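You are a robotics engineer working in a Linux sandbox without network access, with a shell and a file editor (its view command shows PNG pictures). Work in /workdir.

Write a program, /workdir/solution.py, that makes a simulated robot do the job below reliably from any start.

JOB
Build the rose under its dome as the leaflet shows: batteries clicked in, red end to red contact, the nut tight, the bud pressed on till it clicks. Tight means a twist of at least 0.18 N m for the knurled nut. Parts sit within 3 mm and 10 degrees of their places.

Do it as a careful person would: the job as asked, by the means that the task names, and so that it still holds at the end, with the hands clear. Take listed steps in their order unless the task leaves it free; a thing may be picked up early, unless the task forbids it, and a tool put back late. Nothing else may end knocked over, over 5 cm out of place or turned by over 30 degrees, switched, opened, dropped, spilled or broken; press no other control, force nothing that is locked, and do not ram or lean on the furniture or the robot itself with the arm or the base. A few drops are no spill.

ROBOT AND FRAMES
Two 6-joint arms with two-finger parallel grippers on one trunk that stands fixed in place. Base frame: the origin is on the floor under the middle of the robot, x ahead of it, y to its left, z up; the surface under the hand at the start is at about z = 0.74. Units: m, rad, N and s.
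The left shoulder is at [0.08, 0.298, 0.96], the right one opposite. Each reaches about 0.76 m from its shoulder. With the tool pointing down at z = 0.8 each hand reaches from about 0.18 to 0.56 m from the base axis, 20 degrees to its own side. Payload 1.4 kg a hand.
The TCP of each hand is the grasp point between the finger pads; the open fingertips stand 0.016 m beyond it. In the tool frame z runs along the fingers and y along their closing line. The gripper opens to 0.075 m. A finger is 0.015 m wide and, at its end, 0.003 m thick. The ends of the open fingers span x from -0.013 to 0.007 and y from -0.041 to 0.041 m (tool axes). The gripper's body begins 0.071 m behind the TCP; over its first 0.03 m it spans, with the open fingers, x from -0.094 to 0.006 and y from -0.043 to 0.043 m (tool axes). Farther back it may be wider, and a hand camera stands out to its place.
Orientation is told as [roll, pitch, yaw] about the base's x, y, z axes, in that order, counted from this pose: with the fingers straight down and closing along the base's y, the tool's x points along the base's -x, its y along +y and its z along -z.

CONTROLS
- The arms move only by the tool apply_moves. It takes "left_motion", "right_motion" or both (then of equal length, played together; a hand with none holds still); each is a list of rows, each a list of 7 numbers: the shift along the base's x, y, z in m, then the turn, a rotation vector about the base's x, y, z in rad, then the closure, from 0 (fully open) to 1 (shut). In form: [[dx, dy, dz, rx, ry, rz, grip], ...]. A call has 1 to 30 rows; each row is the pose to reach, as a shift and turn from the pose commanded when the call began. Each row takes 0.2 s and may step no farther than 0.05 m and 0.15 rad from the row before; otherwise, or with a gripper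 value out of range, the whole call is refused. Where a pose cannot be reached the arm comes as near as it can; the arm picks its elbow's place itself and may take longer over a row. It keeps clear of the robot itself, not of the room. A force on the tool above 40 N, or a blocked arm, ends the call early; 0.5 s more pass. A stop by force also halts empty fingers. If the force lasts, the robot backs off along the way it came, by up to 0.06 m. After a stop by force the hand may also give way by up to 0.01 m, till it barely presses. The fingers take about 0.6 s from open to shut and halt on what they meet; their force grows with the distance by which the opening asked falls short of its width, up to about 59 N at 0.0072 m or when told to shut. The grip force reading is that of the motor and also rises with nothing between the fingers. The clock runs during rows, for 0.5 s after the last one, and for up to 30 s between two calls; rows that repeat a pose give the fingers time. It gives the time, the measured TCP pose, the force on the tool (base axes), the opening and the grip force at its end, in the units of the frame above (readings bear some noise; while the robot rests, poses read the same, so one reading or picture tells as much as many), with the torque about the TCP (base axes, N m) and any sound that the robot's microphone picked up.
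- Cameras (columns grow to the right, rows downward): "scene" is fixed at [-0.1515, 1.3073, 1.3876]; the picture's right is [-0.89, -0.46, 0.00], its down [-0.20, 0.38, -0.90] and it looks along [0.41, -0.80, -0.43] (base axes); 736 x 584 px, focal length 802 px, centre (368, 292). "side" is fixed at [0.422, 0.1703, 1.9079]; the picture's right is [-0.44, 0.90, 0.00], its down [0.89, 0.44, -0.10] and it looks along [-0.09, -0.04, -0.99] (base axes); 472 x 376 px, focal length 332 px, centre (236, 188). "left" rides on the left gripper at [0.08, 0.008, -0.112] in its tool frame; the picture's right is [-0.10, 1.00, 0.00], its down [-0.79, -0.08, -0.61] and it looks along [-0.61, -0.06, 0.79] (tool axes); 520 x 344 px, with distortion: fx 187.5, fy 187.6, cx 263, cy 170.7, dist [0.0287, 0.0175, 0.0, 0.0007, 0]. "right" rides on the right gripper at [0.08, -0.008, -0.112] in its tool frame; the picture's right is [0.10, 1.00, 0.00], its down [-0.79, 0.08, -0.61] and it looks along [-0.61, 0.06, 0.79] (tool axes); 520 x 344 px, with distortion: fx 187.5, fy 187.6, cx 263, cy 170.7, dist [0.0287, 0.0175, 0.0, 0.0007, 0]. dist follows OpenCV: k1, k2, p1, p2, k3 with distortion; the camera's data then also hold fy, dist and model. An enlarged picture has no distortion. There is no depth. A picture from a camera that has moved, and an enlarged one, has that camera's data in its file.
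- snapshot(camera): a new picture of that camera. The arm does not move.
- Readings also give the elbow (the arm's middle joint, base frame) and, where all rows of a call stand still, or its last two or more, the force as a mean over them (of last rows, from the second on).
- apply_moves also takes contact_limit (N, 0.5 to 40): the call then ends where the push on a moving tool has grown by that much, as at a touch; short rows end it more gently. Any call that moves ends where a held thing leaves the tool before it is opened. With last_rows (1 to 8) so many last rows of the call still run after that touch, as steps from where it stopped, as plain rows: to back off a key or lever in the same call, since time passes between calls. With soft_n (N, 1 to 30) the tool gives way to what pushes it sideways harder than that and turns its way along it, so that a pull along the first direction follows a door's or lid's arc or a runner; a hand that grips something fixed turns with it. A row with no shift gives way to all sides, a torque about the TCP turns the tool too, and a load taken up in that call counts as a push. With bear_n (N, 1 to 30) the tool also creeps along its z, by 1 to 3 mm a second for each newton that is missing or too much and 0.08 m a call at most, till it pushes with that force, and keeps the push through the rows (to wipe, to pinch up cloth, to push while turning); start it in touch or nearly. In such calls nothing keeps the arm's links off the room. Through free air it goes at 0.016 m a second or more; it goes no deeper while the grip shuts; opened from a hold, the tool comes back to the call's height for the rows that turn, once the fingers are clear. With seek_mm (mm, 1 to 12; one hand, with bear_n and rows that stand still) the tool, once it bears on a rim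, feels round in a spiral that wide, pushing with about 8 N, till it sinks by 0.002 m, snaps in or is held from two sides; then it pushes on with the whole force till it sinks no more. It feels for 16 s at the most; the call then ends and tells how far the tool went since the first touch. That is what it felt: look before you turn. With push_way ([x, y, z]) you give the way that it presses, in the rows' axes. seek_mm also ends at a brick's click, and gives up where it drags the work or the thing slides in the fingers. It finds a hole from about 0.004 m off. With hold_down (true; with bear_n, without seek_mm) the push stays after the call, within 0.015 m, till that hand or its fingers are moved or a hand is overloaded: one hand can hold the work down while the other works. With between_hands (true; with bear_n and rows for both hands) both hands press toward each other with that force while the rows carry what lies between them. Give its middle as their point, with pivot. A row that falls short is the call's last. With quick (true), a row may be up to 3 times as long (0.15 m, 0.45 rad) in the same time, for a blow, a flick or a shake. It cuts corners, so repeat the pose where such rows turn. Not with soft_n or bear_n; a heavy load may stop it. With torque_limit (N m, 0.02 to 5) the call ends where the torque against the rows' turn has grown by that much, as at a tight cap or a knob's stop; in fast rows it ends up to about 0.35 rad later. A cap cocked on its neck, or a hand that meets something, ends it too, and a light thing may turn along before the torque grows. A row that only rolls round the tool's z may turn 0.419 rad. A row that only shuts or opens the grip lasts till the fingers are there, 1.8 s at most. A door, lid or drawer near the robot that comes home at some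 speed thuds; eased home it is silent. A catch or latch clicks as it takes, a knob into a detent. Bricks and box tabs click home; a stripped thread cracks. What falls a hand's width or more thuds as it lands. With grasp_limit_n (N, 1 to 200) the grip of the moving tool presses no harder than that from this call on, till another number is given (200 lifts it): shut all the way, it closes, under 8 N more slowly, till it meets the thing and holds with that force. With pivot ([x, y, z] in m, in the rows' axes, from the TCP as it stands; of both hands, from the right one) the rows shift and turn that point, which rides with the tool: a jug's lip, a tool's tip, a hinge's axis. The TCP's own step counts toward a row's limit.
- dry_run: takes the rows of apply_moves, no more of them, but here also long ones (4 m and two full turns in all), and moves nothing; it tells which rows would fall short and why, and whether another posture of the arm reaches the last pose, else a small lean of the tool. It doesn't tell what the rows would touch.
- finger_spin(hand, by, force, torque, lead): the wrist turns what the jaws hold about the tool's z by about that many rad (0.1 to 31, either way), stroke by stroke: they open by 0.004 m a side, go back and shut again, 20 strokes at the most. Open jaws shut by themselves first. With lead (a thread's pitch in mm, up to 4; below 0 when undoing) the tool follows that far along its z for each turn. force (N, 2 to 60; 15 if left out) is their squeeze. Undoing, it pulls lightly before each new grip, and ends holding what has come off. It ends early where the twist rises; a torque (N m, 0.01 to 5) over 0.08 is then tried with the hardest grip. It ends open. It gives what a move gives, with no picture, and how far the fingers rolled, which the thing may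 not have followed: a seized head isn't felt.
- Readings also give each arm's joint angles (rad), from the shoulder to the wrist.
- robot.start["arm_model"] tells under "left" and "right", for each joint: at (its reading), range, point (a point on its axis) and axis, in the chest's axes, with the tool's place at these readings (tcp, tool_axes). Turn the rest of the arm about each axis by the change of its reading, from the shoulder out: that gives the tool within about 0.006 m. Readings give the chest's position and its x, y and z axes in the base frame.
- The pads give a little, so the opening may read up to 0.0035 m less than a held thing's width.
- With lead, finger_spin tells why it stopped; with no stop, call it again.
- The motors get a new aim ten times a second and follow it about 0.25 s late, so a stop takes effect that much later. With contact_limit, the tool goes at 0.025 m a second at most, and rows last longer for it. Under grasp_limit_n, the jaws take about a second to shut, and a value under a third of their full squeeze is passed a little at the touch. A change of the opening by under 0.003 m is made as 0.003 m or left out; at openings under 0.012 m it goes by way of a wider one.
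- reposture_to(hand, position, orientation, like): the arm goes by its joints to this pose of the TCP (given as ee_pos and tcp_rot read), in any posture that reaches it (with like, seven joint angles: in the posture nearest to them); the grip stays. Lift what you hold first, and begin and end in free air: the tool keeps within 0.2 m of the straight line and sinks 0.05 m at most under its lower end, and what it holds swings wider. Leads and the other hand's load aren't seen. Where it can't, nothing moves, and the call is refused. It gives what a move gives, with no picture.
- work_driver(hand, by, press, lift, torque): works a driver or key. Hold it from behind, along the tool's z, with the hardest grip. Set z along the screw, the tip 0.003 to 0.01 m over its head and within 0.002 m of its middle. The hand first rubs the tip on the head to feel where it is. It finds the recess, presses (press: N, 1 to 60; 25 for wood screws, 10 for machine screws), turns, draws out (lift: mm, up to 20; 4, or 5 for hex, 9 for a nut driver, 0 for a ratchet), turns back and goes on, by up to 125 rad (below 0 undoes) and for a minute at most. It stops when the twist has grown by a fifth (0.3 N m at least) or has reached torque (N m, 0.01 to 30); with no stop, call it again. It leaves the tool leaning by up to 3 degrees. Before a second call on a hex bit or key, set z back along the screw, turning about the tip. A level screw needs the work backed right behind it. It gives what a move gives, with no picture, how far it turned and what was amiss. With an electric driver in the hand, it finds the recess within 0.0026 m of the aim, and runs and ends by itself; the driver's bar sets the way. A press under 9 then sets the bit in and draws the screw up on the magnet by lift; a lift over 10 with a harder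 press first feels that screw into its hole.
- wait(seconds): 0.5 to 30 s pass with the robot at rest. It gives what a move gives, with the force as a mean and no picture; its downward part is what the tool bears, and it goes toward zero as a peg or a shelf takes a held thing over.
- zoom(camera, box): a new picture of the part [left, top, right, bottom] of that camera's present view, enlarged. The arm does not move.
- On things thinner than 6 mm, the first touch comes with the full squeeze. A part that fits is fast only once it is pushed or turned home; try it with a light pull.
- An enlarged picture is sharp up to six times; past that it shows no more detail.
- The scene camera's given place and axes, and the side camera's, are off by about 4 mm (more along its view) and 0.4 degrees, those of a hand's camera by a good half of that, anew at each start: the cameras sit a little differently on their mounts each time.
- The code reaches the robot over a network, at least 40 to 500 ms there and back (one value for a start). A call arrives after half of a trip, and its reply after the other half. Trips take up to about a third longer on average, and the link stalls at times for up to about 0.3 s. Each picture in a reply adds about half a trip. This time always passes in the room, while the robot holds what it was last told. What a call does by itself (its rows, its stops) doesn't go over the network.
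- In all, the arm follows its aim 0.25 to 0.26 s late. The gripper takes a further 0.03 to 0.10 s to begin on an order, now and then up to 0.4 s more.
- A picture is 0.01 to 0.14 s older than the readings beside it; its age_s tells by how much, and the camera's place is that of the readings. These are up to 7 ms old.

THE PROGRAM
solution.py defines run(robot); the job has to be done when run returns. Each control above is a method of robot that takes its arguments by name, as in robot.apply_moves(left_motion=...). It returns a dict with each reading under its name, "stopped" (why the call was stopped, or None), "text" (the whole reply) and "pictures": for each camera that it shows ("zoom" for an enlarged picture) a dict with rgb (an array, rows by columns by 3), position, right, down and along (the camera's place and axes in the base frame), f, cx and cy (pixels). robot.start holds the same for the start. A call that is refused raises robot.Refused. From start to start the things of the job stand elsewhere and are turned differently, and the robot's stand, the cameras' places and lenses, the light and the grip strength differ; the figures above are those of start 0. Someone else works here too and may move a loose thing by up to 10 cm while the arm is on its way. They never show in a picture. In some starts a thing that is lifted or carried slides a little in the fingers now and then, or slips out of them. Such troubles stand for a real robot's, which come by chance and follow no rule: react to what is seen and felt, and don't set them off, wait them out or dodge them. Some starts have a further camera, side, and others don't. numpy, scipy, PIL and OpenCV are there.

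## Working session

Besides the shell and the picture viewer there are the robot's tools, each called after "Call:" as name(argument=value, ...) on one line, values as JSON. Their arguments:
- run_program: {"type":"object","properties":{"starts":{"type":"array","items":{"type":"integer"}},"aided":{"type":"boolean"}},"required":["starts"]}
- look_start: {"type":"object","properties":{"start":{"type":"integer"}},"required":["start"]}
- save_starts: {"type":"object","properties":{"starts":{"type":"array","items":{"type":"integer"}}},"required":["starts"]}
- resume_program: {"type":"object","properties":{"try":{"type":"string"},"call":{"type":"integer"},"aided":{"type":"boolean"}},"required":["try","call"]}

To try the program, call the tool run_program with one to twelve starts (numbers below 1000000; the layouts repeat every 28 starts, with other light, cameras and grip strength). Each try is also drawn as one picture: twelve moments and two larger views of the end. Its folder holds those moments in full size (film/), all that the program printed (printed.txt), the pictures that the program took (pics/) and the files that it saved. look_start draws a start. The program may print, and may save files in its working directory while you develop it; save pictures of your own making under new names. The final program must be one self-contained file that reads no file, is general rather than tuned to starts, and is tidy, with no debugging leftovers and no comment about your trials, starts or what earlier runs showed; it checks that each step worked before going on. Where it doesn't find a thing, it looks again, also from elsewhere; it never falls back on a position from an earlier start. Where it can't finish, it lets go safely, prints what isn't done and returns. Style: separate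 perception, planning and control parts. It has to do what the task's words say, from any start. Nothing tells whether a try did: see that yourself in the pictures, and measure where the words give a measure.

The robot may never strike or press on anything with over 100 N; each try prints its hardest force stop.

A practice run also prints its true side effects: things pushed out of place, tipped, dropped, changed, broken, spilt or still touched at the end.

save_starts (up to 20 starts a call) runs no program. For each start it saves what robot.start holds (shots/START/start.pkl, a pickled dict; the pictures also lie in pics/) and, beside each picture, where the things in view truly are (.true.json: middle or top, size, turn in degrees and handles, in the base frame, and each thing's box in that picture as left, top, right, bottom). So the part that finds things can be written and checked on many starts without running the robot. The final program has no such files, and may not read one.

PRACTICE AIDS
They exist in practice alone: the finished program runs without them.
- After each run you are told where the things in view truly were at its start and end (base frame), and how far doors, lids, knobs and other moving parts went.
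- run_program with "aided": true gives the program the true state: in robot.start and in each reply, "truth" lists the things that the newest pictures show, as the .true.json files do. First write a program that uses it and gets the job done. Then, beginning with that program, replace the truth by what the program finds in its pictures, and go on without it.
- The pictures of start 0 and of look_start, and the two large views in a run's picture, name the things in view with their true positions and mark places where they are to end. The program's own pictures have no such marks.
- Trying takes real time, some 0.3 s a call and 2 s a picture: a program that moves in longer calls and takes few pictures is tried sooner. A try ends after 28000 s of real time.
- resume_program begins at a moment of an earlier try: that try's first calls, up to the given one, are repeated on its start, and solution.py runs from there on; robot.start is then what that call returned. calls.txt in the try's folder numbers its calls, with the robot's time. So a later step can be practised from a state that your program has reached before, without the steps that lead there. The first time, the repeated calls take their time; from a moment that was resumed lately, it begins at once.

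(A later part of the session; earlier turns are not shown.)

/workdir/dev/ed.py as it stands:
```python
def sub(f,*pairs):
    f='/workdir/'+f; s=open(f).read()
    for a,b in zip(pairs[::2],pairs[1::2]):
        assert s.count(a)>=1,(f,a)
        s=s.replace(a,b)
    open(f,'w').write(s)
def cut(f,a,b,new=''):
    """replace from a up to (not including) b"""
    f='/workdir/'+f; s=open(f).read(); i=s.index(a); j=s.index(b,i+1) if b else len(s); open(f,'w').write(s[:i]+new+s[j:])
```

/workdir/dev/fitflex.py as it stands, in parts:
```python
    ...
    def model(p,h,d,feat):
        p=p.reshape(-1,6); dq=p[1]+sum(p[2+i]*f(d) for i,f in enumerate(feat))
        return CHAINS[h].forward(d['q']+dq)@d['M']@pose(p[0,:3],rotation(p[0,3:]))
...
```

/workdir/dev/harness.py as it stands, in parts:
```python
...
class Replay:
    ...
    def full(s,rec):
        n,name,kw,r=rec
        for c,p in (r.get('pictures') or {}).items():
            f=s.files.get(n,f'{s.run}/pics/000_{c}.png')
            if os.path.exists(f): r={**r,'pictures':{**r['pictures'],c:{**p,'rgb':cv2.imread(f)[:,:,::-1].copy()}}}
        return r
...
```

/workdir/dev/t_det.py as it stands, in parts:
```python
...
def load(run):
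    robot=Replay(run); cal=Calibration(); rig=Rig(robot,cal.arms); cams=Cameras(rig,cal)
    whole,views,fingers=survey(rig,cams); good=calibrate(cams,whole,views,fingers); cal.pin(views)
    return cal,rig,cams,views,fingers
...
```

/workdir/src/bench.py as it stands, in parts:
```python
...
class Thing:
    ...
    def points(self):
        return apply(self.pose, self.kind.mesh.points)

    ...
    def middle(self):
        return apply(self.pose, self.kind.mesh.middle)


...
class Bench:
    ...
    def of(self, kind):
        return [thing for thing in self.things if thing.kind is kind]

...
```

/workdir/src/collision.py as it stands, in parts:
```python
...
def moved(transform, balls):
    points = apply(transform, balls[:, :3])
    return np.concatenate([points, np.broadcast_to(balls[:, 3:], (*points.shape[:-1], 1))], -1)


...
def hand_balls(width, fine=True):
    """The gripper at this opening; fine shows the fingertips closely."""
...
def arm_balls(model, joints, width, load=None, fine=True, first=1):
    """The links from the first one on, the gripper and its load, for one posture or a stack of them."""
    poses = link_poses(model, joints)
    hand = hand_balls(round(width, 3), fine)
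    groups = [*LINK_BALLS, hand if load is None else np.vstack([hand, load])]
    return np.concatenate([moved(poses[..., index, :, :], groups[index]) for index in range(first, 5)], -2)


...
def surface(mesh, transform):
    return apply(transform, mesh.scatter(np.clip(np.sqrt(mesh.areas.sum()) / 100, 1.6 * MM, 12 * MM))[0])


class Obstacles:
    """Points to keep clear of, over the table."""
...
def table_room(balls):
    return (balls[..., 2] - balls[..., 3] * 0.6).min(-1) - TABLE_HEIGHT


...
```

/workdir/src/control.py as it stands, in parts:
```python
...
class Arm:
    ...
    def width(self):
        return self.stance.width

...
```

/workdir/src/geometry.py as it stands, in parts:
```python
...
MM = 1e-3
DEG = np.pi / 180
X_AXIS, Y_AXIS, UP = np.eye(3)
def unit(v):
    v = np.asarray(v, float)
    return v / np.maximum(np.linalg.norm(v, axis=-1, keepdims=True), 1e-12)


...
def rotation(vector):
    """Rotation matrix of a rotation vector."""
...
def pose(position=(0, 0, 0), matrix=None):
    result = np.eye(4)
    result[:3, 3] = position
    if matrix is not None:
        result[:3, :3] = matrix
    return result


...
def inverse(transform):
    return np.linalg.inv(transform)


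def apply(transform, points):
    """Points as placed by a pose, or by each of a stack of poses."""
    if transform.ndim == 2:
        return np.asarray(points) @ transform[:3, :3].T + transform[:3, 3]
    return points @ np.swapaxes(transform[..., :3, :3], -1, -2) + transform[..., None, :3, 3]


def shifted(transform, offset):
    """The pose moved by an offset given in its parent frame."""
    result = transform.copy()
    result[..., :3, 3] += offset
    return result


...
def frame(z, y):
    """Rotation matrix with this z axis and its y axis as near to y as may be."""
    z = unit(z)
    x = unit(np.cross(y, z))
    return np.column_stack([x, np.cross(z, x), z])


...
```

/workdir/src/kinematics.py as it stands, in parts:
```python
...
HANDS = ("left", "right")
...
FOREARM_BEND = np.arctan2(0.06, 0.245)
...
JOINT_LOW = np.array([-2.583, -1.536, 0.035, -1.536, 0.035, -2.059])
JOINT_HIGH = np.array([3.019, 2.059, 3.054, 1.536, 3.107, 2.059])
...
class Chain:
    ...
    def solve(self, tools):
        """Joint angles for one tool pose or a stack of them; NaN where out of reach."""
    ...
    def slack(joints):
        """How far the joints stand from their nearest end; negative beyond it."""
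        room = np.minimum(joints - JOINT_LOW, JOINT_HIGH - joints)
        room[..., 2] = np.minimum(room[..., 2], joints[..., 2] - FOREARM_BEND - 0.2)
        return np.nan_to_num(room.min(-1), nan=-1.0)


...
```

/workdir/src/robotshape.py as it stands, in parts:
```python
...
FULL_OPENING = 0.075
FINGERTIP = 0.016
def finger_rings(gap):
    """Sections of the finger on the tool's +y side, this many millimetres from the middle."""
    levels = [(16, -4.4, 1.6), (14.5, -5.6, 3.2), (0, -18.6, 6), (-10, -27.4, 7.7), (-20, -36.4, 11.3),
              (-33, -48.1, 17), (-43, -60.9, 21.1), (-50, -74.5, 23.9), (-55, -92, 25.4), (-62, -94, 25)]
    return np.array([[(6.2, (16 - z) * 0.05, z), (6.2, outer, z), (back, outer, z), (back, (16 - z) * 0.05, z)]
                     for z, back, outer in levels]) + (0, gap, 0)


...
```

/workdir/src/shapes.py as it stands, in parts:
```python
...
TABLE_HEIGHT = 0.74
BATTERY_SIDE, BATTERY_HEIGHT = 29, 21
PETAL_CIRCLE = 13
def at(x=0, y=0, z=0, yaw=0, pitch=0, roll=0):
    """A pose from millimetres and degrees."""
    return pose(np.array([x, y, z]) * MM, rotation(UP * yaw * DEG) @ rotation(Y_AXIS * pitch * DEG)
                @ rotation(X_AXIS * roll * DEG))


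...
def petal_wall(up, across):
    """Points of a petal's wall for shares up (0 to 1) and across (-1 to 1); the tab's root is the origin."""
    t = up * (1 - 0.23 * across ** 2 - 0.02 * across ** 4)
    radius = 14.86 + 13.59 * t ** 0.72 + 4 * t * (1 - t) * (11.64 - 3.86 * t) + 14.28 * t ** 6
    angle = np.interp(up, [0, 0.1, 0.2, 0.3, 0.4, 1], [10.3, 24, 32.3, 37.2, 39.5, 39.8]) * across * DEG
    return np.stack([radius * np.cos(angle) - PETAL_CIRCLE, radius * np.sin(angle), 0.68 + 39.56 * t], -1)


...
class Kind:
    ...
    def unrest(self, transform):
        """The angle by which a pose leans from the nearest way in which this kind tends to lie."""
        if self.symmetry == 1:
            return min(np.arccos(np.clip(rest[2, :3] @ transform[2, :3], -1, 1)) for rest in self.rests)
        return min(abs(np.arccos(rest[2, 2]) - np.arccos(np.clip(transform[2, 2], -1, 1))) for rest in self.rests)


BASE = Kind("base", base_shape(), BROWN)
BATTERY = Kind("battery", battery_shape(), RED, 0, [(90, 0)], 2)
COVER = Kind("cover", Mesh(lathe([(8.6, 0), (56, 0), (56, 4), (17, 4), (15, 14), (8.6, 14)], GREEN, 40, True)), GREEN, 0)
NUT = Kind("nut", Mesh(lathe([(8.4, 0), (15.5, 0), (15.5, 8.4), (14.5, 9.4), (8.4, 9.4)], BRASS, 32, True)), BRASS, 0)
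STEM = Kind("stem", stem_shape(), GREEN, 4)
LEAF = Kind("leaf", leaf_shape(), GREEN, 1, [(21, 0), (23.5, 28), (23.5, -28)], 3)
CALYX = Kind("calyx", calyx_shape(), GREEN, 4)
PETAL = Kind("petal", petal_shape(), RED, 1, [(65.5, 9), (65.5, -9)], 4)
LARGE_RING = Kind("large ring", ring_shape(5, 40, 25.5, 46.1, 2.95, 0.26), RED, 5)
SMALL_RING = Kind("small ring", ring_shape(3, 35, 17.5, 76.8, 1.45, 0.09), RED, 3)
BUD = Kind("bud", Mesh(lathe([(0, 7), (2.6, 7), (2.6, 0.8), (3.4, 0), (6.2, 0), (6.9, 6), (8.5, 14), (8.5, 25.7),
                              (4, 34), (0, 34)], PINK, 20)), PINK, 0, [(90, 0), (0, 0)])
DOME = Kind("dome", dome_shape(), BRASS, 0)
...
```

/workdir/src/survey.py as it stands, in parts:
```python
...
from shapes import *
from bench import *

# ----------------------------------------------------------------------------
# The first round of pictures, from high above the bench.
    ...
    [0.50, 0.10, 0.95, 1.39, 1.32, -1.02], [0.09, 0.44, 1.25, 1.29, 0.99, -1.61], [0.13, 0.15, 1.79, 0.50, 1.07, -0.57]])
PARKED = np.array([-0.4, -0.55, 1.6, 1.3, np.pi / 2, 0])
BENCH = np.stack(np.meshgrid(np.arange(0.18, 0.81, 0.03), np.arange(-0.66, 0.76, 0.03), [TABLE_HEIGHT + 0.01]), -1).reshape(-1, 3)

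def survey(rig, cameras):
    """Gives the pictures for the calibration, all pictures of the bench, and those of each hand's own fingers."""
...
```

```bash
cd /workdir/dev; export OMP_NUM_THREADS=1
cat > ../src/leaflet.py <<'E'
import numpy as np
from geometry import *
from shapes import *

# ----------------------------------------------------------------------------
# The steps of the leaflet.
# ----------------------------------------------------------------------------


class Step:
    """A part's seat in the base's frame, and heights over the seat, given in millimetres.

    At the mouth the part first meets what takes it; at each of the releases it may be let go.
    """

    def __init__(self, name, kind, seat, mouth, releases=(0,)):
        self.name, self.kind, self.seat = name, kind, seat
        self.mouth, self.releases = mouth * MM, np.array(releases) * MM
        self.entry = max(self.mouth + 20 * MM, 50 * MM - seat[2, 3])


STEM_TOP = 139


def on_stem(name, kind, height, yaw=0):
    mouth = STEM_TOP - height
    return Step(name, kind, at(z=height, yaw=yaw), mouth, np.linspace(0, mouth - 20, 4))


STEPS = [
    *[Step("battery", BATTERY, at(0, y, BATTERY_HEIGHT, pitch=90), 12) for y in (-BATTERY_SIDE, BATTERY_SIDE)],
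    Step("cover", COVER, at(z=30), 24, (0, 8)),
    Step("nut", NUT, at(z=44), 10),
    Step("stem", STEM, at(z=27), 27),
    on_stem("front leaf", LEAF, 54, -90),
    on_stem("left leaf", LEAF, 68, 180),
    on_stem("right leaf", LEAF, 82),
    on_stem("calyx", CALYX, 96),
    *[Step("petal", PETAL, at(yaw=yaw) @ at(PETAL_CIRCLE, 0, 115), 12) for yaw in (0, 90, 180, 270)],
    Step("large ring", LARGE_RING, at(z=115), 24, (0, 4, 8, 13)),
    Step("small ring", SMALL_RING, at(z=123.5), 15.5, (0, 4, 8)),
    Step("bud", BUD, at(z=132), 7),
    Step("dome", DOME, at(z=30), 137),
]
E
cat > ../src/grasps.py <<'E'
from functools import lru_cache
import itertools
import numpy as np
from geometry import *
from shapes import *
from robotshape import *
from collision import *

# ----------------------------------------------------------------------------
# Ways to hold each kind of part.
# ----------------------------------------------------------------------------
STANDOFF = 0.045


def backed(tools, distance):
    """Tool poses drawn back along their fingers."""
    return tools @ pose(-distance * UP)


class Grasp:
    """A tool pose in the part's frame; settled is where it is once the part has swivelled into line with the pads."""

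    def __init__(self, kind, transform, width, cost=0.0, settled=None, gaps=(7, 4.5, 2.8), places=True, passes=False):
        self.kind, self.pose, self.width, self.cost = kind, transform, width, cost
        self.settled = transform if settled is None else settled
        self.places, self.passes = places, passes
        self.openings = [min(width + 2 * gap * MM, FULL_OPENING) for gap in gaps]

    @lru_cache(4096)
    def fits(self, opening):
        """Whether the fingers get round the part at this opening, and shut on it where they should."""
        part = own_surface(self.kind)
        coming = moved(np.array([backed(self.pose, back) for back in (0, 0.01, 0.025)]), hand_balls(round(opening, 3)))
        shut = moved(self.settled, hand_balls(round(self.width + 3 * MM, 3)))
        return part.room(coming, 2 * MM).min() > 1.5 * MM and part.room(shut, 2 * MM) > 0.6 * MM


@lru_cache
def own_surface(kind):
    return Obstacles([surface(kind.mesh, np.eye(4))])


def pinch(centre, closing, approach, depth):
    """The tool pose with the fingertips this many millimetres beyond a point."""
    return pose(np.asarray(centre) * MM, frame(approach, closing)) @ at(0.45 * depth - 0.9, 0, depth - FINGERTIP / MM)


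def across_axis(kind, width, places, tilts, yaws=(0,), **options):
    """Pinches across the part's axis; places are (height, depth) in order of merit, tilt 0 comes from the top."""
    return [Grasp(kind, at(yaw=yaw) @ at(z=height, pitch=tilt) @ pinch((0, 0, 0), Y_AXIS, -UP, depth), width * MM,
                  0.15 * rank, **options)
            for (rank, (height, depth)), tilt, yaw in itertools.product(enumerate(places), tilts, yaws)]


def tab_pinches():
    """A petal is light and swivels into line when its tab is pinched askew."""
    grasps = []
    for straight in across_axis(PETAL, 4, [(-6, 4), (-6, 2.2)], range(-180, 180, 15), (0, 180)):
        for twist, roll in itertools.product(range(-30, 31, 15), (-18, 0, 18)):
            askew = at(z=13) @ at(yaw=twist, roll=roll) @ at(z=-13)
            grasps.append(Grasp(PETAL, straight.pose @ askew, 4 * MM, straight.cost + (twist / 35) ** 2 + (roll / 25) ** 2,
                                straight.pose, (8, 5.5, 3.5), places=False))
    return grasps


def wall_pinches():
    grasps = []
    for across, slant, side in itertools.product((0, -0.3, 0.3, -0.6, 0.6), range(-80, 81, 20), (1, -1)):
        centre, higher, beside = petal_wall(np.array([0.75, 0.76, 0.75]), np.array([0, 0, 0.01]) + across)
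        normal = unit(np.cross(beside - centre, higher - centre))
        approach = rotation(normal * slant * DEG) @ (np.cross(normal, np.cross(normal, UP)))
        grasps.append(Grasp(PETAL, pinch(centre, side * normal, approach, 4), 3.5 * MM,
                            0.3 * abs(across) + 0.3 * (slant / 80) ** 2, gaps=(6, 4), passes=True))
    return grasps


def blade_pinches():
    slope = at(35, 0, 20, pitch=-10)
    return [Grasp(LEAF, slope @ at(yaw=yaw) @ pinch((0, 0, 0), side * UP, -X_AXIS, 5), 4 * MM, 1.0, passes=True)
            for yaw in range(-100, 101, 20) for side in (1, -1)]


@lru_cache
def grasps_of(kind):
    every, upper = range(-180, 180, 15), range(-120, 121, 12)
    sideways = [tilt * side for tilt in range(30, 151, 12) for side in (1, -1)]
    return {
        BATTERY: lambda: across_axis(kind, 14, [(0, 4.5), (0, 3.2), (0, 2)], sideways),
        COVER: lambda: across_axis(kind, 32, [(10.5, 5), (12, 5), (14, 5)], range(-60, 61, 10)),
        NUT: lambda: across_axis(kind, 31, [(6.5, 5), (8, 5), (9.5, 5), (10, 4)], every),
        STEM: lambda: across_axis(kind, 6, [(70, 9), (90, 8), (70, 3)], upper),
        LEAF: lambda: blade_pinches() + across_axis(kind, 14, [(7, 4.5), (10, 4.5), (12.5, 4)], every,
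                                                    [yaw + side for yaw in range(-45, 46, 15) for side in (0, 180)]),
        CALYX: lambda: across_axis(kind, 39, [(14, 6), (17, 5)], every, range(0, 90, 15)),
        PETAL: lambda: tab_pinches() + wall_pinches(),
        LARGE_RING: lambda: across_axis(kind, 53, [(29, 6), (32, 4)], upper, gaps=(7, 4.5)),
        SMALL_RING: lambda: across_axis(kind, 36, [(25, 6), (28, 4)], upper, gaps=(7, 4.5)),
        BUD: lambda: across_axis(kind, 17, [(21, 5), (23, 3.5), (25, 3)], upper),
        DOME: lambda: across_axis(kind, 23.6, [(175, 9)], range(-90, 91, 10), gaps=(10, 7)),
    }[kind]()
E
cat > ../src/planner.py <<'E'
import heapq
from functools import lru_cache
import numpy as np
from scipy.spatial.transform import Rotation
from geometry import *
from kinematics import *
from shapes import *
from collision import *
from grasps import *
from bench import *

# ----------------------------------------------------------------------------
# Choosing hands and grasps: straight to the seat, by way of the other hand, or by way of the table.
# ----------------------------------------------------------------------------
PARKED = np.array([-0.4, -0.55, 1.6, 1.3, np.pi / 2, 0])
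LIFT = 0.035
HANDOVER_COST, STAGING_COST = 2.5, 4.0
OTHER = {"left": "right", "right": "left"}
MEETINGS = np.array([pose(place, matrix) for place in [(0.36, 0, 0.88), (0.42, 0.1, 0.88), (0.42, -0.1, 0.88), (0.4, 0, 0.97)]
                     for matrix in Rotation.random(1200, 0).as_matrix()])


def strain(model, tools, slack=0.06):
    """How awkward each tool pose is for the arm; endless if it leaves the joints less than this slack."""
    joints = model.solve(tools)
    room = np.minimum(joints - JOINT_LOW, JOINT_HIGH - joints)
    room[..., 2] = np.minimum(room[..., 2], joints[..., 2] - FOREARM_BEND - 0.2)
    cost = 5 * (np.clip(0.4 - room, 0, None) ** 2).sum(-1) + 0.7 * (1 + tools[..., 2, 2])
    return np.where(model.slack(joints) > slack, cost, np.inf)


def cheapest(entries):
    """The best result among (lower bound, function) entries; each function gives something with a cost, or None."""
    best = None
    for bound, settle in sorted(entries, key=lambda entry: entry[0]):
        if bound >= (best.cost - 0.03 if best else np.inf):
            break
        result = settle()
        if result and (best is None or result.cost < best.cost):
            best = result
    return best


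def lowest(bounds, settle, most):
    """As cheapest, for an array of bounds and a function of their index."""
    order = np.argsort(bounds, axis=None)[:most]
    return cheapest((bounds.flat[flat], lambda flat=flat: settle(*np.unravel_index(flat, bounds.shape))) for flat in order)


class Move:
    """A hand's pose at a part, with the opening on the way in or out, and the height at which it lets go."""

    def __init__(self, hand, grasp, part, opening, cost, release=0.0):
        self.hand, self.grasp, self.part, self.opening, self.cost, self.release = hand, grasp, part, opening, cost, release

    @property
    def tool(self):
        return self.part @ self.grasp.pose

    def dearer(self, extra):
        return Move(self.hand, self.grasp, self.part, self.opening, self.cost + extra, self.release)


class Choices:
    """The costs of these grasps on a part at any of these poses; bounds are by reach alone."""

    def __init__(self, model, obstacles, parts, grasps, slack):
        self.model, self.obstacles, self.parts, self.grasps, self.slack = model, obstacles, parts, grasps, slack
        self.known = {}

    def reach(self, *ways):
        return np.max([strain(self.model, tools, self.slack) for tools in ways], 0)

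    def tightness(self, tools, width):
        """The cost of the least clearance at these poses."""
        balls = arm_balls(self.model, self.model.solve(np.array(tools)), width)
        room = table_room(balls).min() + 0.5 * MM
        for posture in balls:
            if not room > 1.2 * MM:
                return np.inf
            room = min(room, self.obstacles.room(posture, 4 * MM))
        return 0.2 * (4 - room / MM) if room > 1.2 * MM else np.inf

    def best(self, index):
        if index not in self.known:
            self.known[index] = lowest(self.bounds[index], lambda *where: self.settle(index, *where), 10)
        return self.known[index]

    @property
    def least(self):
        return self.bounds.reshape(len(self.grasps), -1).min(1)


def tips_over_table(tools, widths):
    """Whether the fingers and the palm stay over the table, for tool poses by grasp."""
    corners = np.vstack([finger_rings(0)[[0, 2, -1]].reshape(-1, 3) * MM, [(0.093, 0.013, -0.1), (0.007, 0.02, -0.062)]])
    heights = (tools[..., 2, [0, 2]] @ corners[:, [0, 2]].T - abs(tools[..., 2, 1:2]) * (corners[:, 1] + widths[:, None, None] / 2))
    return heights.min(-1) + tools[..., 2, 3] > TABLE_HEIGHT + 0.9 * MM


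class Picks(Choices):
    def __init__(self, model, obstacles, parts, grasps, slack):
        super().__init__(model, obstacles, parts, grasps, slack)
        tools = parts @ np.array([grasp.pose for grasp in grasps])[:, None]
        self.bounds = self.reach(tools, backed(tools, STANDOFF), shifted(tools, LIFT * UP / 2))
        self.bounds += np.array([grasp.cost + 1.5 * grasp.passes for grasp in grasps])[:, None]
        self.bounds[~tips_over_table(tools, np.array([grasp.openings[-1] for grasp in grasps]))] = np.inf

    def settle(self, index, turn):
        grasp, moves = self.grasps[index], []
        tool = self.parts[turn] @ grasp.pose
        shut = self.tightness([tool, shifted(tool, LIFT * UP / 2)], grasp.width + 2 * MM)
        for rank, opening in enumerate(grasp.openings if shut < np.inf else ()):
            if grasp.fits(opening):
                cost = max(shut, self.tightness([backed(tool, back) for back in (0, 0.015, STANDOFF)], opening)) + 0.25 * rank
                moves.append(Move(self.model.hand, grasp, self.parts[turn], opening, self.bounds[index, turn] + cost))
                if cost <= shut + 0.25 * (rank + 1):
                    break
        return min((move for move in moves if move.cost < np.inf), key=lambda move: move.cost, default=None)


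class Places(Choices):
    """The part comes straight down from the entry height and is let go at one of the release heights."""

    def __init__(self, model, obstacles, parts, grasps, slack, entry, releases):
        super().__init__(model, obstacles, parts, grasps, slack)
        self.entry, self.releases = entry, releases
        tools = parts @ np.array([grasp.settled for grasp in grasps])[:, None]
        top = self.reach(shifted(tools, entry * UP)) / 2
        lowered = [shifted(tools, release * UP) for release in releases]
        self.bounds = np.stack([np.maximum(top, self.reach(low, backed(low, 0.03))) + 0.3 * rank
                                for rank, low in enumerate(lowered)], -1)
        self.bounds[~tips_over_table(tools, np.array([grasp.width for grasp in grasps])) & (releases[-1] < 5 * MM)] = np.inf

    def settle(self, index, turn, rank):
        grasp, release = self.grasps[index], self.releases[rank]
        tool = shifted(self.parts[turn] @ grasp.settled, release * UP)
        opening = grasp.width + 6 * MM
        cost = self.tightness([backed(tool, back) for back in (0, 0.012, 0.03)], opening)
        if cost < np.inf:
            cost = max(cost, self.tightness([shifted(tool, share * (self.entry - release) * UP) for share in (0.1, 0.4, 1)],
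                                            grasp.width))
        cost += self.bounds[index, turn, rank]
        return Move(self.model.hand, grasp, self.parts[turn], opening, cost, release) if cost < np.inf else None


@lru_cache(64)
def hand_surface(width):
    return Obstacles([hand_balls(width)[:, :3]])


class Planner:
    """Plans for one part and one step, on the bench as it is now."""

    def __init__(self, models, bench, thing, step):
        self.models, self.bench, self.thing, self.kind, self.step = models, bench, thing, thing.kind, step
        self.shapes = [other.shape for other in bench.things if other is not thing]
        self.obstacles = {hand: Obstacles.of(self.shapes, arm_balls(models[OTHER[hand]], PARKED, 0.04, fine=False)[:, :3])
                          for hand in HANDS}
        self.grasps = grasps_of(self.kind)
        self.seats = bench.of(BASE)[0].pose @ step.seat @ self.kind.turns
        self.places = {hand: self.seating(hand, self.grasps, 0.1) for hand in HANDS}
        self.handovers = {}

    def seating(self, hand, grasps, slack):
        places = Places(self.models[hand], self.obstacles[hand], self.seats, grasps, slack, self.step.entry, self.step.releases)
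        places.bounds[[not grasp.places for grasp in grasps]] = np.inf
        return places

    def seat(self, hand, held):
        """How this hand puts the part that it holds in its seat, or None."""
        return self.seating(hand, [held], 0.03).best(0)

    def meeting(self, giver, held, taken):
        """The part's pose at which the two hands can both hold it."""
        taker = OTHER[giver]
        giving, taking = MEETINGS @ held.settled, MEETINGS @ taken.pose
        bounds = strain(self.models[giver], giving) + strain(self.models[taker], taking)
        bounds += (strain(self.models[giver], backed(giving, 0.03)) + strain(self.models[taker], backed(taking, STANDOFF))) / 9

        def settle(index):
            balls = [arm_balls(self.models[hand], self.models[hand].solve(tool), 0.02, fine=False)
                     for hand, tool in ((giver, giving[index]), (taker, backed(taking[index], STANDOFF)))]
            room = min(self.obstacles[giver].room(balls[0]), self.obstacles[taker].room(balls[1]), *map(table_room, balls),
                       Obstacles([balls[0][:, :3]]).room(balls[1]))
            return Move(taker, taken, MEETINGS[index], taken.openings[0], bounds[index] / 2) if room > 0.02 else None

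        return lowest(bounds, settle, 25)

    def handover(self, giver, held):
        """How the other hand takes the part over so that it can seat it, or None."""
        places = self.places[OTHER[giver]]

        def settle(index):
            taken = self.grasps[index]
            between_hands = inverse(held.settled) @ taken.pose
            coming = moved(np.array([backed(between_hands, back) for back in (0, 0.02)]), hand_balls(round(taken.openings[0], 3)))
            room = hand_surface(round(held.width + 4 * MM, 3)).room(coming, 0.02).min()
            place = room > 8 * MM and taken.fits(taken.openings[0]) and places.best(index)
            meeting = place and self.meeting(giver, held, taken)
            return meeting and meeting.dearer(place.cost + taken.cost + 30 * (0.02 - room))

        key = (giver, held.settled.tobytes())
        if key not in self.handovers:
            bounds = places.least + [grasp.cost if grasp.passes or held.passes else np.inf for grasp in self.grasps]
            self.handovers[key] = lowest(bounds + 0.4, settle, 40)
        return self.handovers[key]

    def onward(self, hand):
        """For each grasp, a lower bound of what it costs to seat the part straight away, and by the other hand."""
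        passing = self.places[OTHER[hand]].least[[grasp.passes for grasp in self.grasps]].min(initial=np.inf)
        return self.places[hand].least, np.array([np.inf if grasp.passes else HANDOVER_COST + 1 + passing
                                                  for grasp in self.grasps])

    def pick(self, part, staging=True):
        """The best way to pick the part up from this pose, with all that follows counted in, or None."""
        entries = []
        for hand in HANDS:
            picks = Picks(self.models[hand], self.obstacles[hand], part @ self.kind.turns, self.grasps, 0.05)
            direct, passed = self.onward(hand)
            ways = [(direct, lambda index, hand=hand: self.places[hand].best(index), 0),
                    (passed, lambda index, hand=hand: self.handover(hand, self.grasps[index]), HANDOVER_COST)]
            if staging:
                ways.append((0 * picks.least + self.put_down_bounds(hand) + STAGING_COST + 2 * HANDOVER_COST * (self.kind is PETAL),
                             None, STAGING_COST))
            for bounds, sequel, extra in ways:
                def settle(index, picks=picks, sequel=sequel, extra=extra, bounds=bounds):
                    move = picks.best(index)
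                    if move and not sequel:
                        return move.dearer(bounds[index])
                    after = move and sequel(index)
                    return after and move.dearer(after.cost + extra)

                totals = np.nan_to_num(picks.least + bounds, nan=np.inf)
                entries += [(totals[index], lambda index=index, settle=settle: settle(index))
                            for index in np.argsort(totals)[:120] if totals[index] < 1e3]
        return cheapest(entries)

    def rest_poses(self, spots):
        return np.array([pose(spot) @ at(yaw=yaw) @ rest @ pose(-self.kind.mesh.middle * (1, 1, 0))
                         for spot in spots for rest in self.kind.rests
                         for yaw in (range(0, 360, 20) if abs(rest[2, 2]) < 0.99 else range(0, 90, 30))])

    def put_down_bounds(self, hand):
        """For each grasp, how well the hand could set the part down at rest before itself."""
        parts = self.rest_poses([(0.42, 0.05 * self.models[hand].chain.side, TABLE_HEIGHT)])
        parts = (parts[:, None] @ self.kind.turns[::max(1, len(self.kind.turns) // 12)]).reshape(-1, 4, 4)
        least = Places(self.models[hand], None, parts, self.grasps, 0.05, LIFT, np.array([2 * MM])).least
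        return np.minimum(least, 3)

    def free_spots(self, count=10):
        """Bare places on the table, as wide apart and as roomy as may be."""
        spots = np.stack(np.meshgrid(np.arange(0.24, 0.6, 0.015), np.arange(-0.35, 0.35, 0.015), [TABLE_HEIGHT]), -1).reshape(-1, 3)
        ground = np.vstack([surface(*shape)[::3] for shape in self.shapes]) * (1, 1, 0)
        room = cKDTree(ground).query(spots * (1, 1, 0))[0]
        room = np.minimum(room, [cv2.pointPolygonTest(self.bench.corners, spot[:2], True) - 0.01 for spot in spots])
        worth = np.minimum(room - self.kind.mesh.radius, 0.04)
        worth = np.where(worth > 5 * MM, worth + 0.06 - 0.1 * np.linalg.norm(spots[:, :2] - (0.4, 0), axis=1), 0)
        chosen = []
        while len(chosen) < count and worth.max() > 0:
            chosen.append(spots[worth.argmax()])
            worth[np.linalg.norm(spots - chosen[-1], axis=1) < 0.06] = 0
        return chosen

    def stage(self, hand, held):
        """How this hand sets the part down so that it can be seated from there, or None."""
        parts, turns = self.rest_poses(self.free_spots()), self.kind.turns
        laid = (parts[:, None] @ turns).reshape(-1, 4, 4)
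        downs = Places(self.models[hand], self.obstacles[hand], laid, [held], 0.03, LIFT, np.array([2 * MM]))
        down_bounds = downs.bounds.reshape(len(parts), len(turns))
        onward = np.full(len(parts), np.inf)
        for taker in HANDS:
            costs = np.minimum(*self.onward(taker)) + [grasp.cost for grasp in self.grasps]
            chosen = [index for index in np.argsort(costs)[:4000 // len(turns) ** 2 + 12] if costs[index] < np.inf]
            if chosen:
                picks = Picks(self.models[taker], None, laid, [self.grasps[index] for index in chosen], 0.15)
                costs = costs[chosen] - [self.grasps[index].cost for index in chosen]
                onward = np.minimum(onward, (picks.bounds + costs[:, None]).min(0).reshape(len(parts), -1).min(1))

        def settle(index):
            down = lowest(down_bounds[index], lambda turn: downs.settle(0, index * len(turns) + turn, 0), 5)
            after = down and self.pick(parts[index], staging=False)
            return after and down.dearer(after.cost)

        return lowest(down_bounds.min(1) + onward + 0.5, settle, 12)
E
python - <<'E'
from ed import *
sub('src/survey.py',"PARKED = np.array([-0.4, -0.55, 1.6, 1.3, np.pi / 2, 0])\n","","from bench import *\n","from bench import *\nfrom planner import *\n")
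E
cat > t_plan.py <<'E'
from harness import *
from planner import *
from leaflet import *
def tl(m): return '%s t%.0f c%.1f'%(m.hand[0].upper(),np.arccos(-m.tool[2,2])/DEG,m.cost)
def plan_layout(n,verbose=True):
    b,models,_=pickle.load(open(f'/workdir/tmp/lay/{n}.pkl','rb')); done=[]; out=[]; T=time.time()
    for step in STEPS:
        t0=time.time(); best=None
        for th in b.of(step.kind):
            if th in done: continue
            pl=Planner(models,b,th,step); m=pl.pick(th.pose)
            if m and (best is None or m.cost<best[2].cost): best=(th,pl,m)
            if m and m.cost<1.5: break
        s=''
        if best is None: th=[t for t in b.of(step.kind) if t not in done][0]; pl=Planner(models,b,th,step); s='NOPICK r=%.2f unrest %.0f'%(min(np.linalg.norm(th.middle[:2]-(.06,y)) for y in(.3,-.3)),th.kind.unrest(th.pose)/DEG)
        else:
            th,pl,m=best
            for hop in range(3):
                s+=tl(m); held=Grasp(th.kind,m.grasp.settled,m.grasp.width,places=m.grasp.places,passes=m.grasp.passes)
                p=pl.seat(m.hand,held)
                if p: s+=' >'+tl(p)+' rel%.0f'%(p.release*1e3); break
                h=pl.handover(m.hand,held)
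                if h:
                    p=pl.seat(h.hand,h.grasp); s+=' H '+tl(h)+' >'+tl(p); break
                g=pl.stage(m.hand,held)
                if not g: s+=' NOSTAGE'; break
                s+=' S '; m=pl.pick(g.part,False)
        if 'NO' in s: s+=' placeable:'+''.join(h[0] for h in HANDS if lowest(pl.places[h].least,pl.places[h].best,200))
        th.pose=b.of(BASE)[0].pose@step.seat; done.append(th)
        if verbose or 'NO' in s: print(f'  {n} {step.name:11s}{s}  ({time.time()-t0:.1f}s)',flush=True)
        out.append('?' if 'NO' in s else 'B' if ' S ' in s and ' H ' in s else 'S' if ' S ' in s else 'H' if ' H ' in s else '.')
    print(n,''.join(out),'%.0fs'%(time.time()-T),flush=True)
if __name__=='__main__':
    for n in sys.argv[1:]: plan_layout(int(n),len(sys.argv)==2)
E
timeout 550 python t_plan.py 0
```

```text
  0 battery    L t24 c1.2 >L t28 c0.5 rel0  (1.0s)
  0 battery    R t48 c1.7 >R t48 c0.7 rel0  (0.2s)
  0 cover      R t30 c0.4 >R t30 c0.1 rel0  (0.2s)
  0 nut        R t30 c0.6 >R t30 c0.2 rel0  (0.2s)
  0 stem       L t12 c0.2 >L t12 c0.0 rel0  (0.1s)
  0 front leaf L t38 c1.5 >L t15 c0.7 rel43  (0.5s)
  0 left leaf  L t24 c0.9 >L t0 c0.5 rel0  (0.6s)
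  0 right leaf L t5 c0.3 >L t30 c0.1 rel0  (0.5s)
  0 calyx      L t0 c0.0 >L t0 c0.0 rel0  (0.1s)
  0 petal      L t7 c3.0 H R t50 c0.5 >R t22 c0.1  (1.4s)
  0 petal      L t7 c9.2 S R t10 c3.6 H L t20 c1.0 >L t61 c0.4  (4.6s)
  0 petal      NOPICK r=0.58 unrest 4 placeable:lr  (0.6s)
  0 petal      NOPICK r=0.60 unrest 7 placeable:lr  (0.3s)
  0 large ring L t12 c0.9 >L t12 c0.8 rel4  (0.6s)
  0 small ring L t24 c1.4 S L t12 c1.2 S L t12 c1.2 S   (5.4s)
  0 bud        L t16 c4.5 NOSTAGE placeable:  (1.8s)
  0 dome       R t50 c0.5 >R t50 c0.2 rel0  (0.1s)
0 .........HB??.S?. 18s/workdir/src/planner.py:224: RuntimeWarning: invalid value encountered in multiply
  ways.append((0 * picks.least + self.put_down_bounds(hand) + STAGING_COST + 2 * HANDOVER_COST * (self.kind is PETAL),
```

```bash
cd /workdir/dev; export OMP_NUM_THREADS=1; python - <<'E'
from ed import *
sub('src/planner.py','''            self.known[index] = lowest(self.bounds[index], lambda *where: self.settle(index, *where), 10)
''','''            self.known[index] = cheapest(
                (bounds.min(), lambda rank=rank, bounds=bounds: lowest(bounds, lambda turn: self.settle(index, turn, rank), 6))
                for rank, bounds in enumerate(self.bounds[index].reshape(len(self.parts), -1).T))
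''',"    def settle(self, index, turn):\n","    def settle(self, index, turn, _):\n",
'''        opening = grasp.width + 6 * MM
        cost = self.tightness([backed(tool, back) for back in (0, 0.012, 0.03)], opening)
        if cost < np.inf:
''','''        for opening in (grasp.width + 7 * MM, grasp.width + 3 * MM):
            cost = self.tightness([backed(tool, back) for back in (0, 0.012, 0.03)], opening)
            if cost < np.inf:
                break
        if cost < np.inf:
''',"(0 * picks.least + self.put_down_bounds(hand)","(self.put_down_bounds(hand)",
"totals = np.nan_to_num(picks.least + bounds, nan=np.inf)","totals = picks.least + bounds","totals[index] < 1e3]","totals[index] < np.inf]")
sub('src/grasps.py','''def wall_pinches():''','''def edge_pinches():
    """Across a petal's whole width."""
    edge = petal_wall(0.7, 1.0)
    straight = [Grasp(PETAL, at(edge[0], 0, edge[2]) @ at(yaw=yaw, pitch=tilt) @ pinch((0, 0, 0), Y_AXIS, -UP, depth),
                      44 * MM, 1.2 + 0.2 * (depth < 4), places=False)
                for yaw in (0, 180) for tilt in range(-180, 180, 15) for depth in (5, 2.5)]
    return straight


def wall_pinches():''',"tab_pinches() + wall_pinches()","tab_pinches() + edge_pinches() + wall_pinches()")
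E
(for n in 0 1 3 7; do timeout 280 python t_plan.py $n $n | uniq -w 14; done > ../tmp/o1.txt 2>&1 &) ; timeout 550 python t_plan.py 8 11 14 15 > ../tmp/o2.txt 2>&1; sleep 45; cat ../tmp/o1.txt ../tmp/o2.txt
```

```text
  0 petal      NOPICK r=0.58 unrest 4 placeable:lr  (0.7s)
  0 bud        L t16 c4.5 NOSTAGE placeable:l  (2.4s)
0 .........HB??..?. 17s
  0 petal      NOPICK r=0.58 unrest 4 placeable:lr  (0.7s)
  0 bud        L t16 c4.5 NOSTAGE placeable:l  (2.2s)
0 .........HB??..?. 15s
  1 battery    R t0 c4.2 NOSTAGE placeable:  (4.1s)
  1 petal      L t7 c10.7 NOSTAGE placeable:r  (5.9s)
  1 bud        NOPICK r=0.63 unrest 3 placeable:r  (0.8s)
1 ?......S.HB??S.?. 29s
  1 battery    R t0 c4.2 NOSTAGE placeable:  (3.4s)
  1 petal      L t7 c10.7 NOSTAGE placeable:r  (5.5s)
  1 bud        NOPICK r=0.63 unrest 3 placeable:r  (0.8s)
1 ?......S.HB??S.?. 27s
  8 bud        R t4 c4.2 NOSTAGE placeable:r  (2.3s)
8 .S....SH.HHHH..?. 21s
  11 petal      NOPICK r=0.73 unrest 5 placeable:lr  (0.7s)
  11 petal      NOPICK r=0.61 unrest 5 placeable:lr  (0.4s)
  11 bud        R t7 c4.0 NOSTAGE placeable:r  (2.3s)
11 .S.......HS??..?. 16s
  14 petal      NOPICK r=0.68 unrest 5 placeable:lr  (0.4s)
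  14 bud        NOPICK r=0.36 unrest 2 placeable:r  (1.5s)
14 .S.......HHB?..?. 17s
  15 battery    NOPICK r=0.34 unrest 1 placeable:r  (1.5s)
  15 petal      NOPICK r=0.54 unrest 5 placeable:lr  (0.4s)
  15 bud        L t5 c4.0 NOSTAGE placeable:r  (2.3s)
15 .?.....S.HHH?..?. 18s
```

```bash
cd /workdir/dev; export OMP_NUM_THREADS=1; cat > t_x.py <<'E'
from t_plan import *
for r in PETAL.rests[:1]:
    print('tab root,mid,tip',apply(r,np.array([[0,0,0],[0,0,-6],[0,0,-12]])*MM)*1e3,'edges',apply(r,petal_wall(np.array([.4,.7,1,.4,.7,1,1]),np.array([1,1,1,-1,-1,-1,0]))*MM)*1e3,sep='\n')
def why(n,kind,r0,step):
    b,models,_=pickle.load(open(f'/workdir/tmp/lay/{n}.pkl','rb'))
    for th in b.of(kind):
        r=min(np.linalg.norm(th.middle[:2]-(.06,y)) for y in(.3,-.3))
        if abs(r-r0)>.006: continue
        pl=Planner(models,b,th,STEPS[step]); print(n,kind.name,th.middle.round(3),'low',(th.points[:,2].min()-.74).round(4),'axis',np.arctan2(th.pose[1,2],th.pose[0,2])/DEG,[(t.kind.name,round(float(cKDTree(surface(*t.shape)).query(surface(*th.shape))[0].min()*1e3))) for t in b.things if t is not th and cKDTree(surface(*t.shape)).query(th.points)[0].min()<.03])
        for h in HANDS:
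            pk=Picks(models[h],pl.obstacles[h],th.pose@kind.turns,pl.grasps,.05); tools=pk.parts@np.array([g.pose for g in pl.grasps])[:,None]
            ik=np.isfinite(pk.reach(tools,backed(tools,STANDOFF),shifted(tools,LIFT*UP/2))).any(1); ok=np.flatnonzero(np.isfinite(pk.least))
            fit=[i for i in ok if any(pl.grasps[i].fits(o) for o in pl.grasps[i].openings)]
            print('  ',h,'ik',ik.sum(),'table',len(ok),'fits',len(fit),'free',sum(pk.best(i) is not None for i in fit))
why(0,PETAL,.58,9); why(11,PETAL,.61,9); why(15,PETAL,.54,9); why(14,PETAL,.68,9); why(14,BUD,.36,15); why(15,BATTERY,.34,0)
E
timeout 280 python t_x.py
```

```text
tab root,mid,tip
[[  0.       0.      10.921 ]
 [ -5.4598   0.       8.4329]
 [-10.9195   0.       5.9447]]
edges
[[ 14.1686  19.9757  10.0894]
 [ 23.3147  22.9597  11.4842]
 [ 31.8552  24.3067  14.2078]
 [ 16.5938 -16.9485   4.7678]
 [ 26.071  -19.0066   5.4359]
 [ 34.7626 -19.9591   7.828 ]
 [ 48.7939   4.6508   0.8882]]
0 petal [0.607 0.492 0.742] low -0.0019 axis -130.14167997041866 [('petal', 0)]
   left ik 161 table 2 fits 0 free 0
   right ik 0 table 0 fits 0 free 0
11 petal [0.605 0.015 0.743] low -0.0011 axis -52.292731797520744 [('far board', 6)]
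   left ik 138 table 23 fits 16 free 0
   right ik 28 table 5 fits 1 free 0
15 petal [ 0.579 -0.135  0.742] low -0.0019 axis 2.831692811402569 [('base', 10)]
   left ik 100 table 1 fits 1 free 0
   right ik 152 table 28 fits 15 free 4
14 petal [0.738 0.279 0.743] low -0.0016 axis -154.3201292601147 []
   left ik 112 table 0 fits 0 free 0
   right ik 0 table 0 fits 0 free 0
14 bud [0.377 0.137 0.76 ] low 0.0112 axis -95.14183447545388 [('near board', 0), ('leaf', 16)]
   left ik 33 table 30 fits 30 free 0
   right ik 24 table 18 fits 18 free 0
15 battery [ 0.398 -0.27   0.756] low 0.0084 axis 162.9611617301539 [('cradle', 1), ('petal', 18)]
   left ik 36 table 12 fits 12 free 0
   right ik 27 table 21 fits 21 free 0
```

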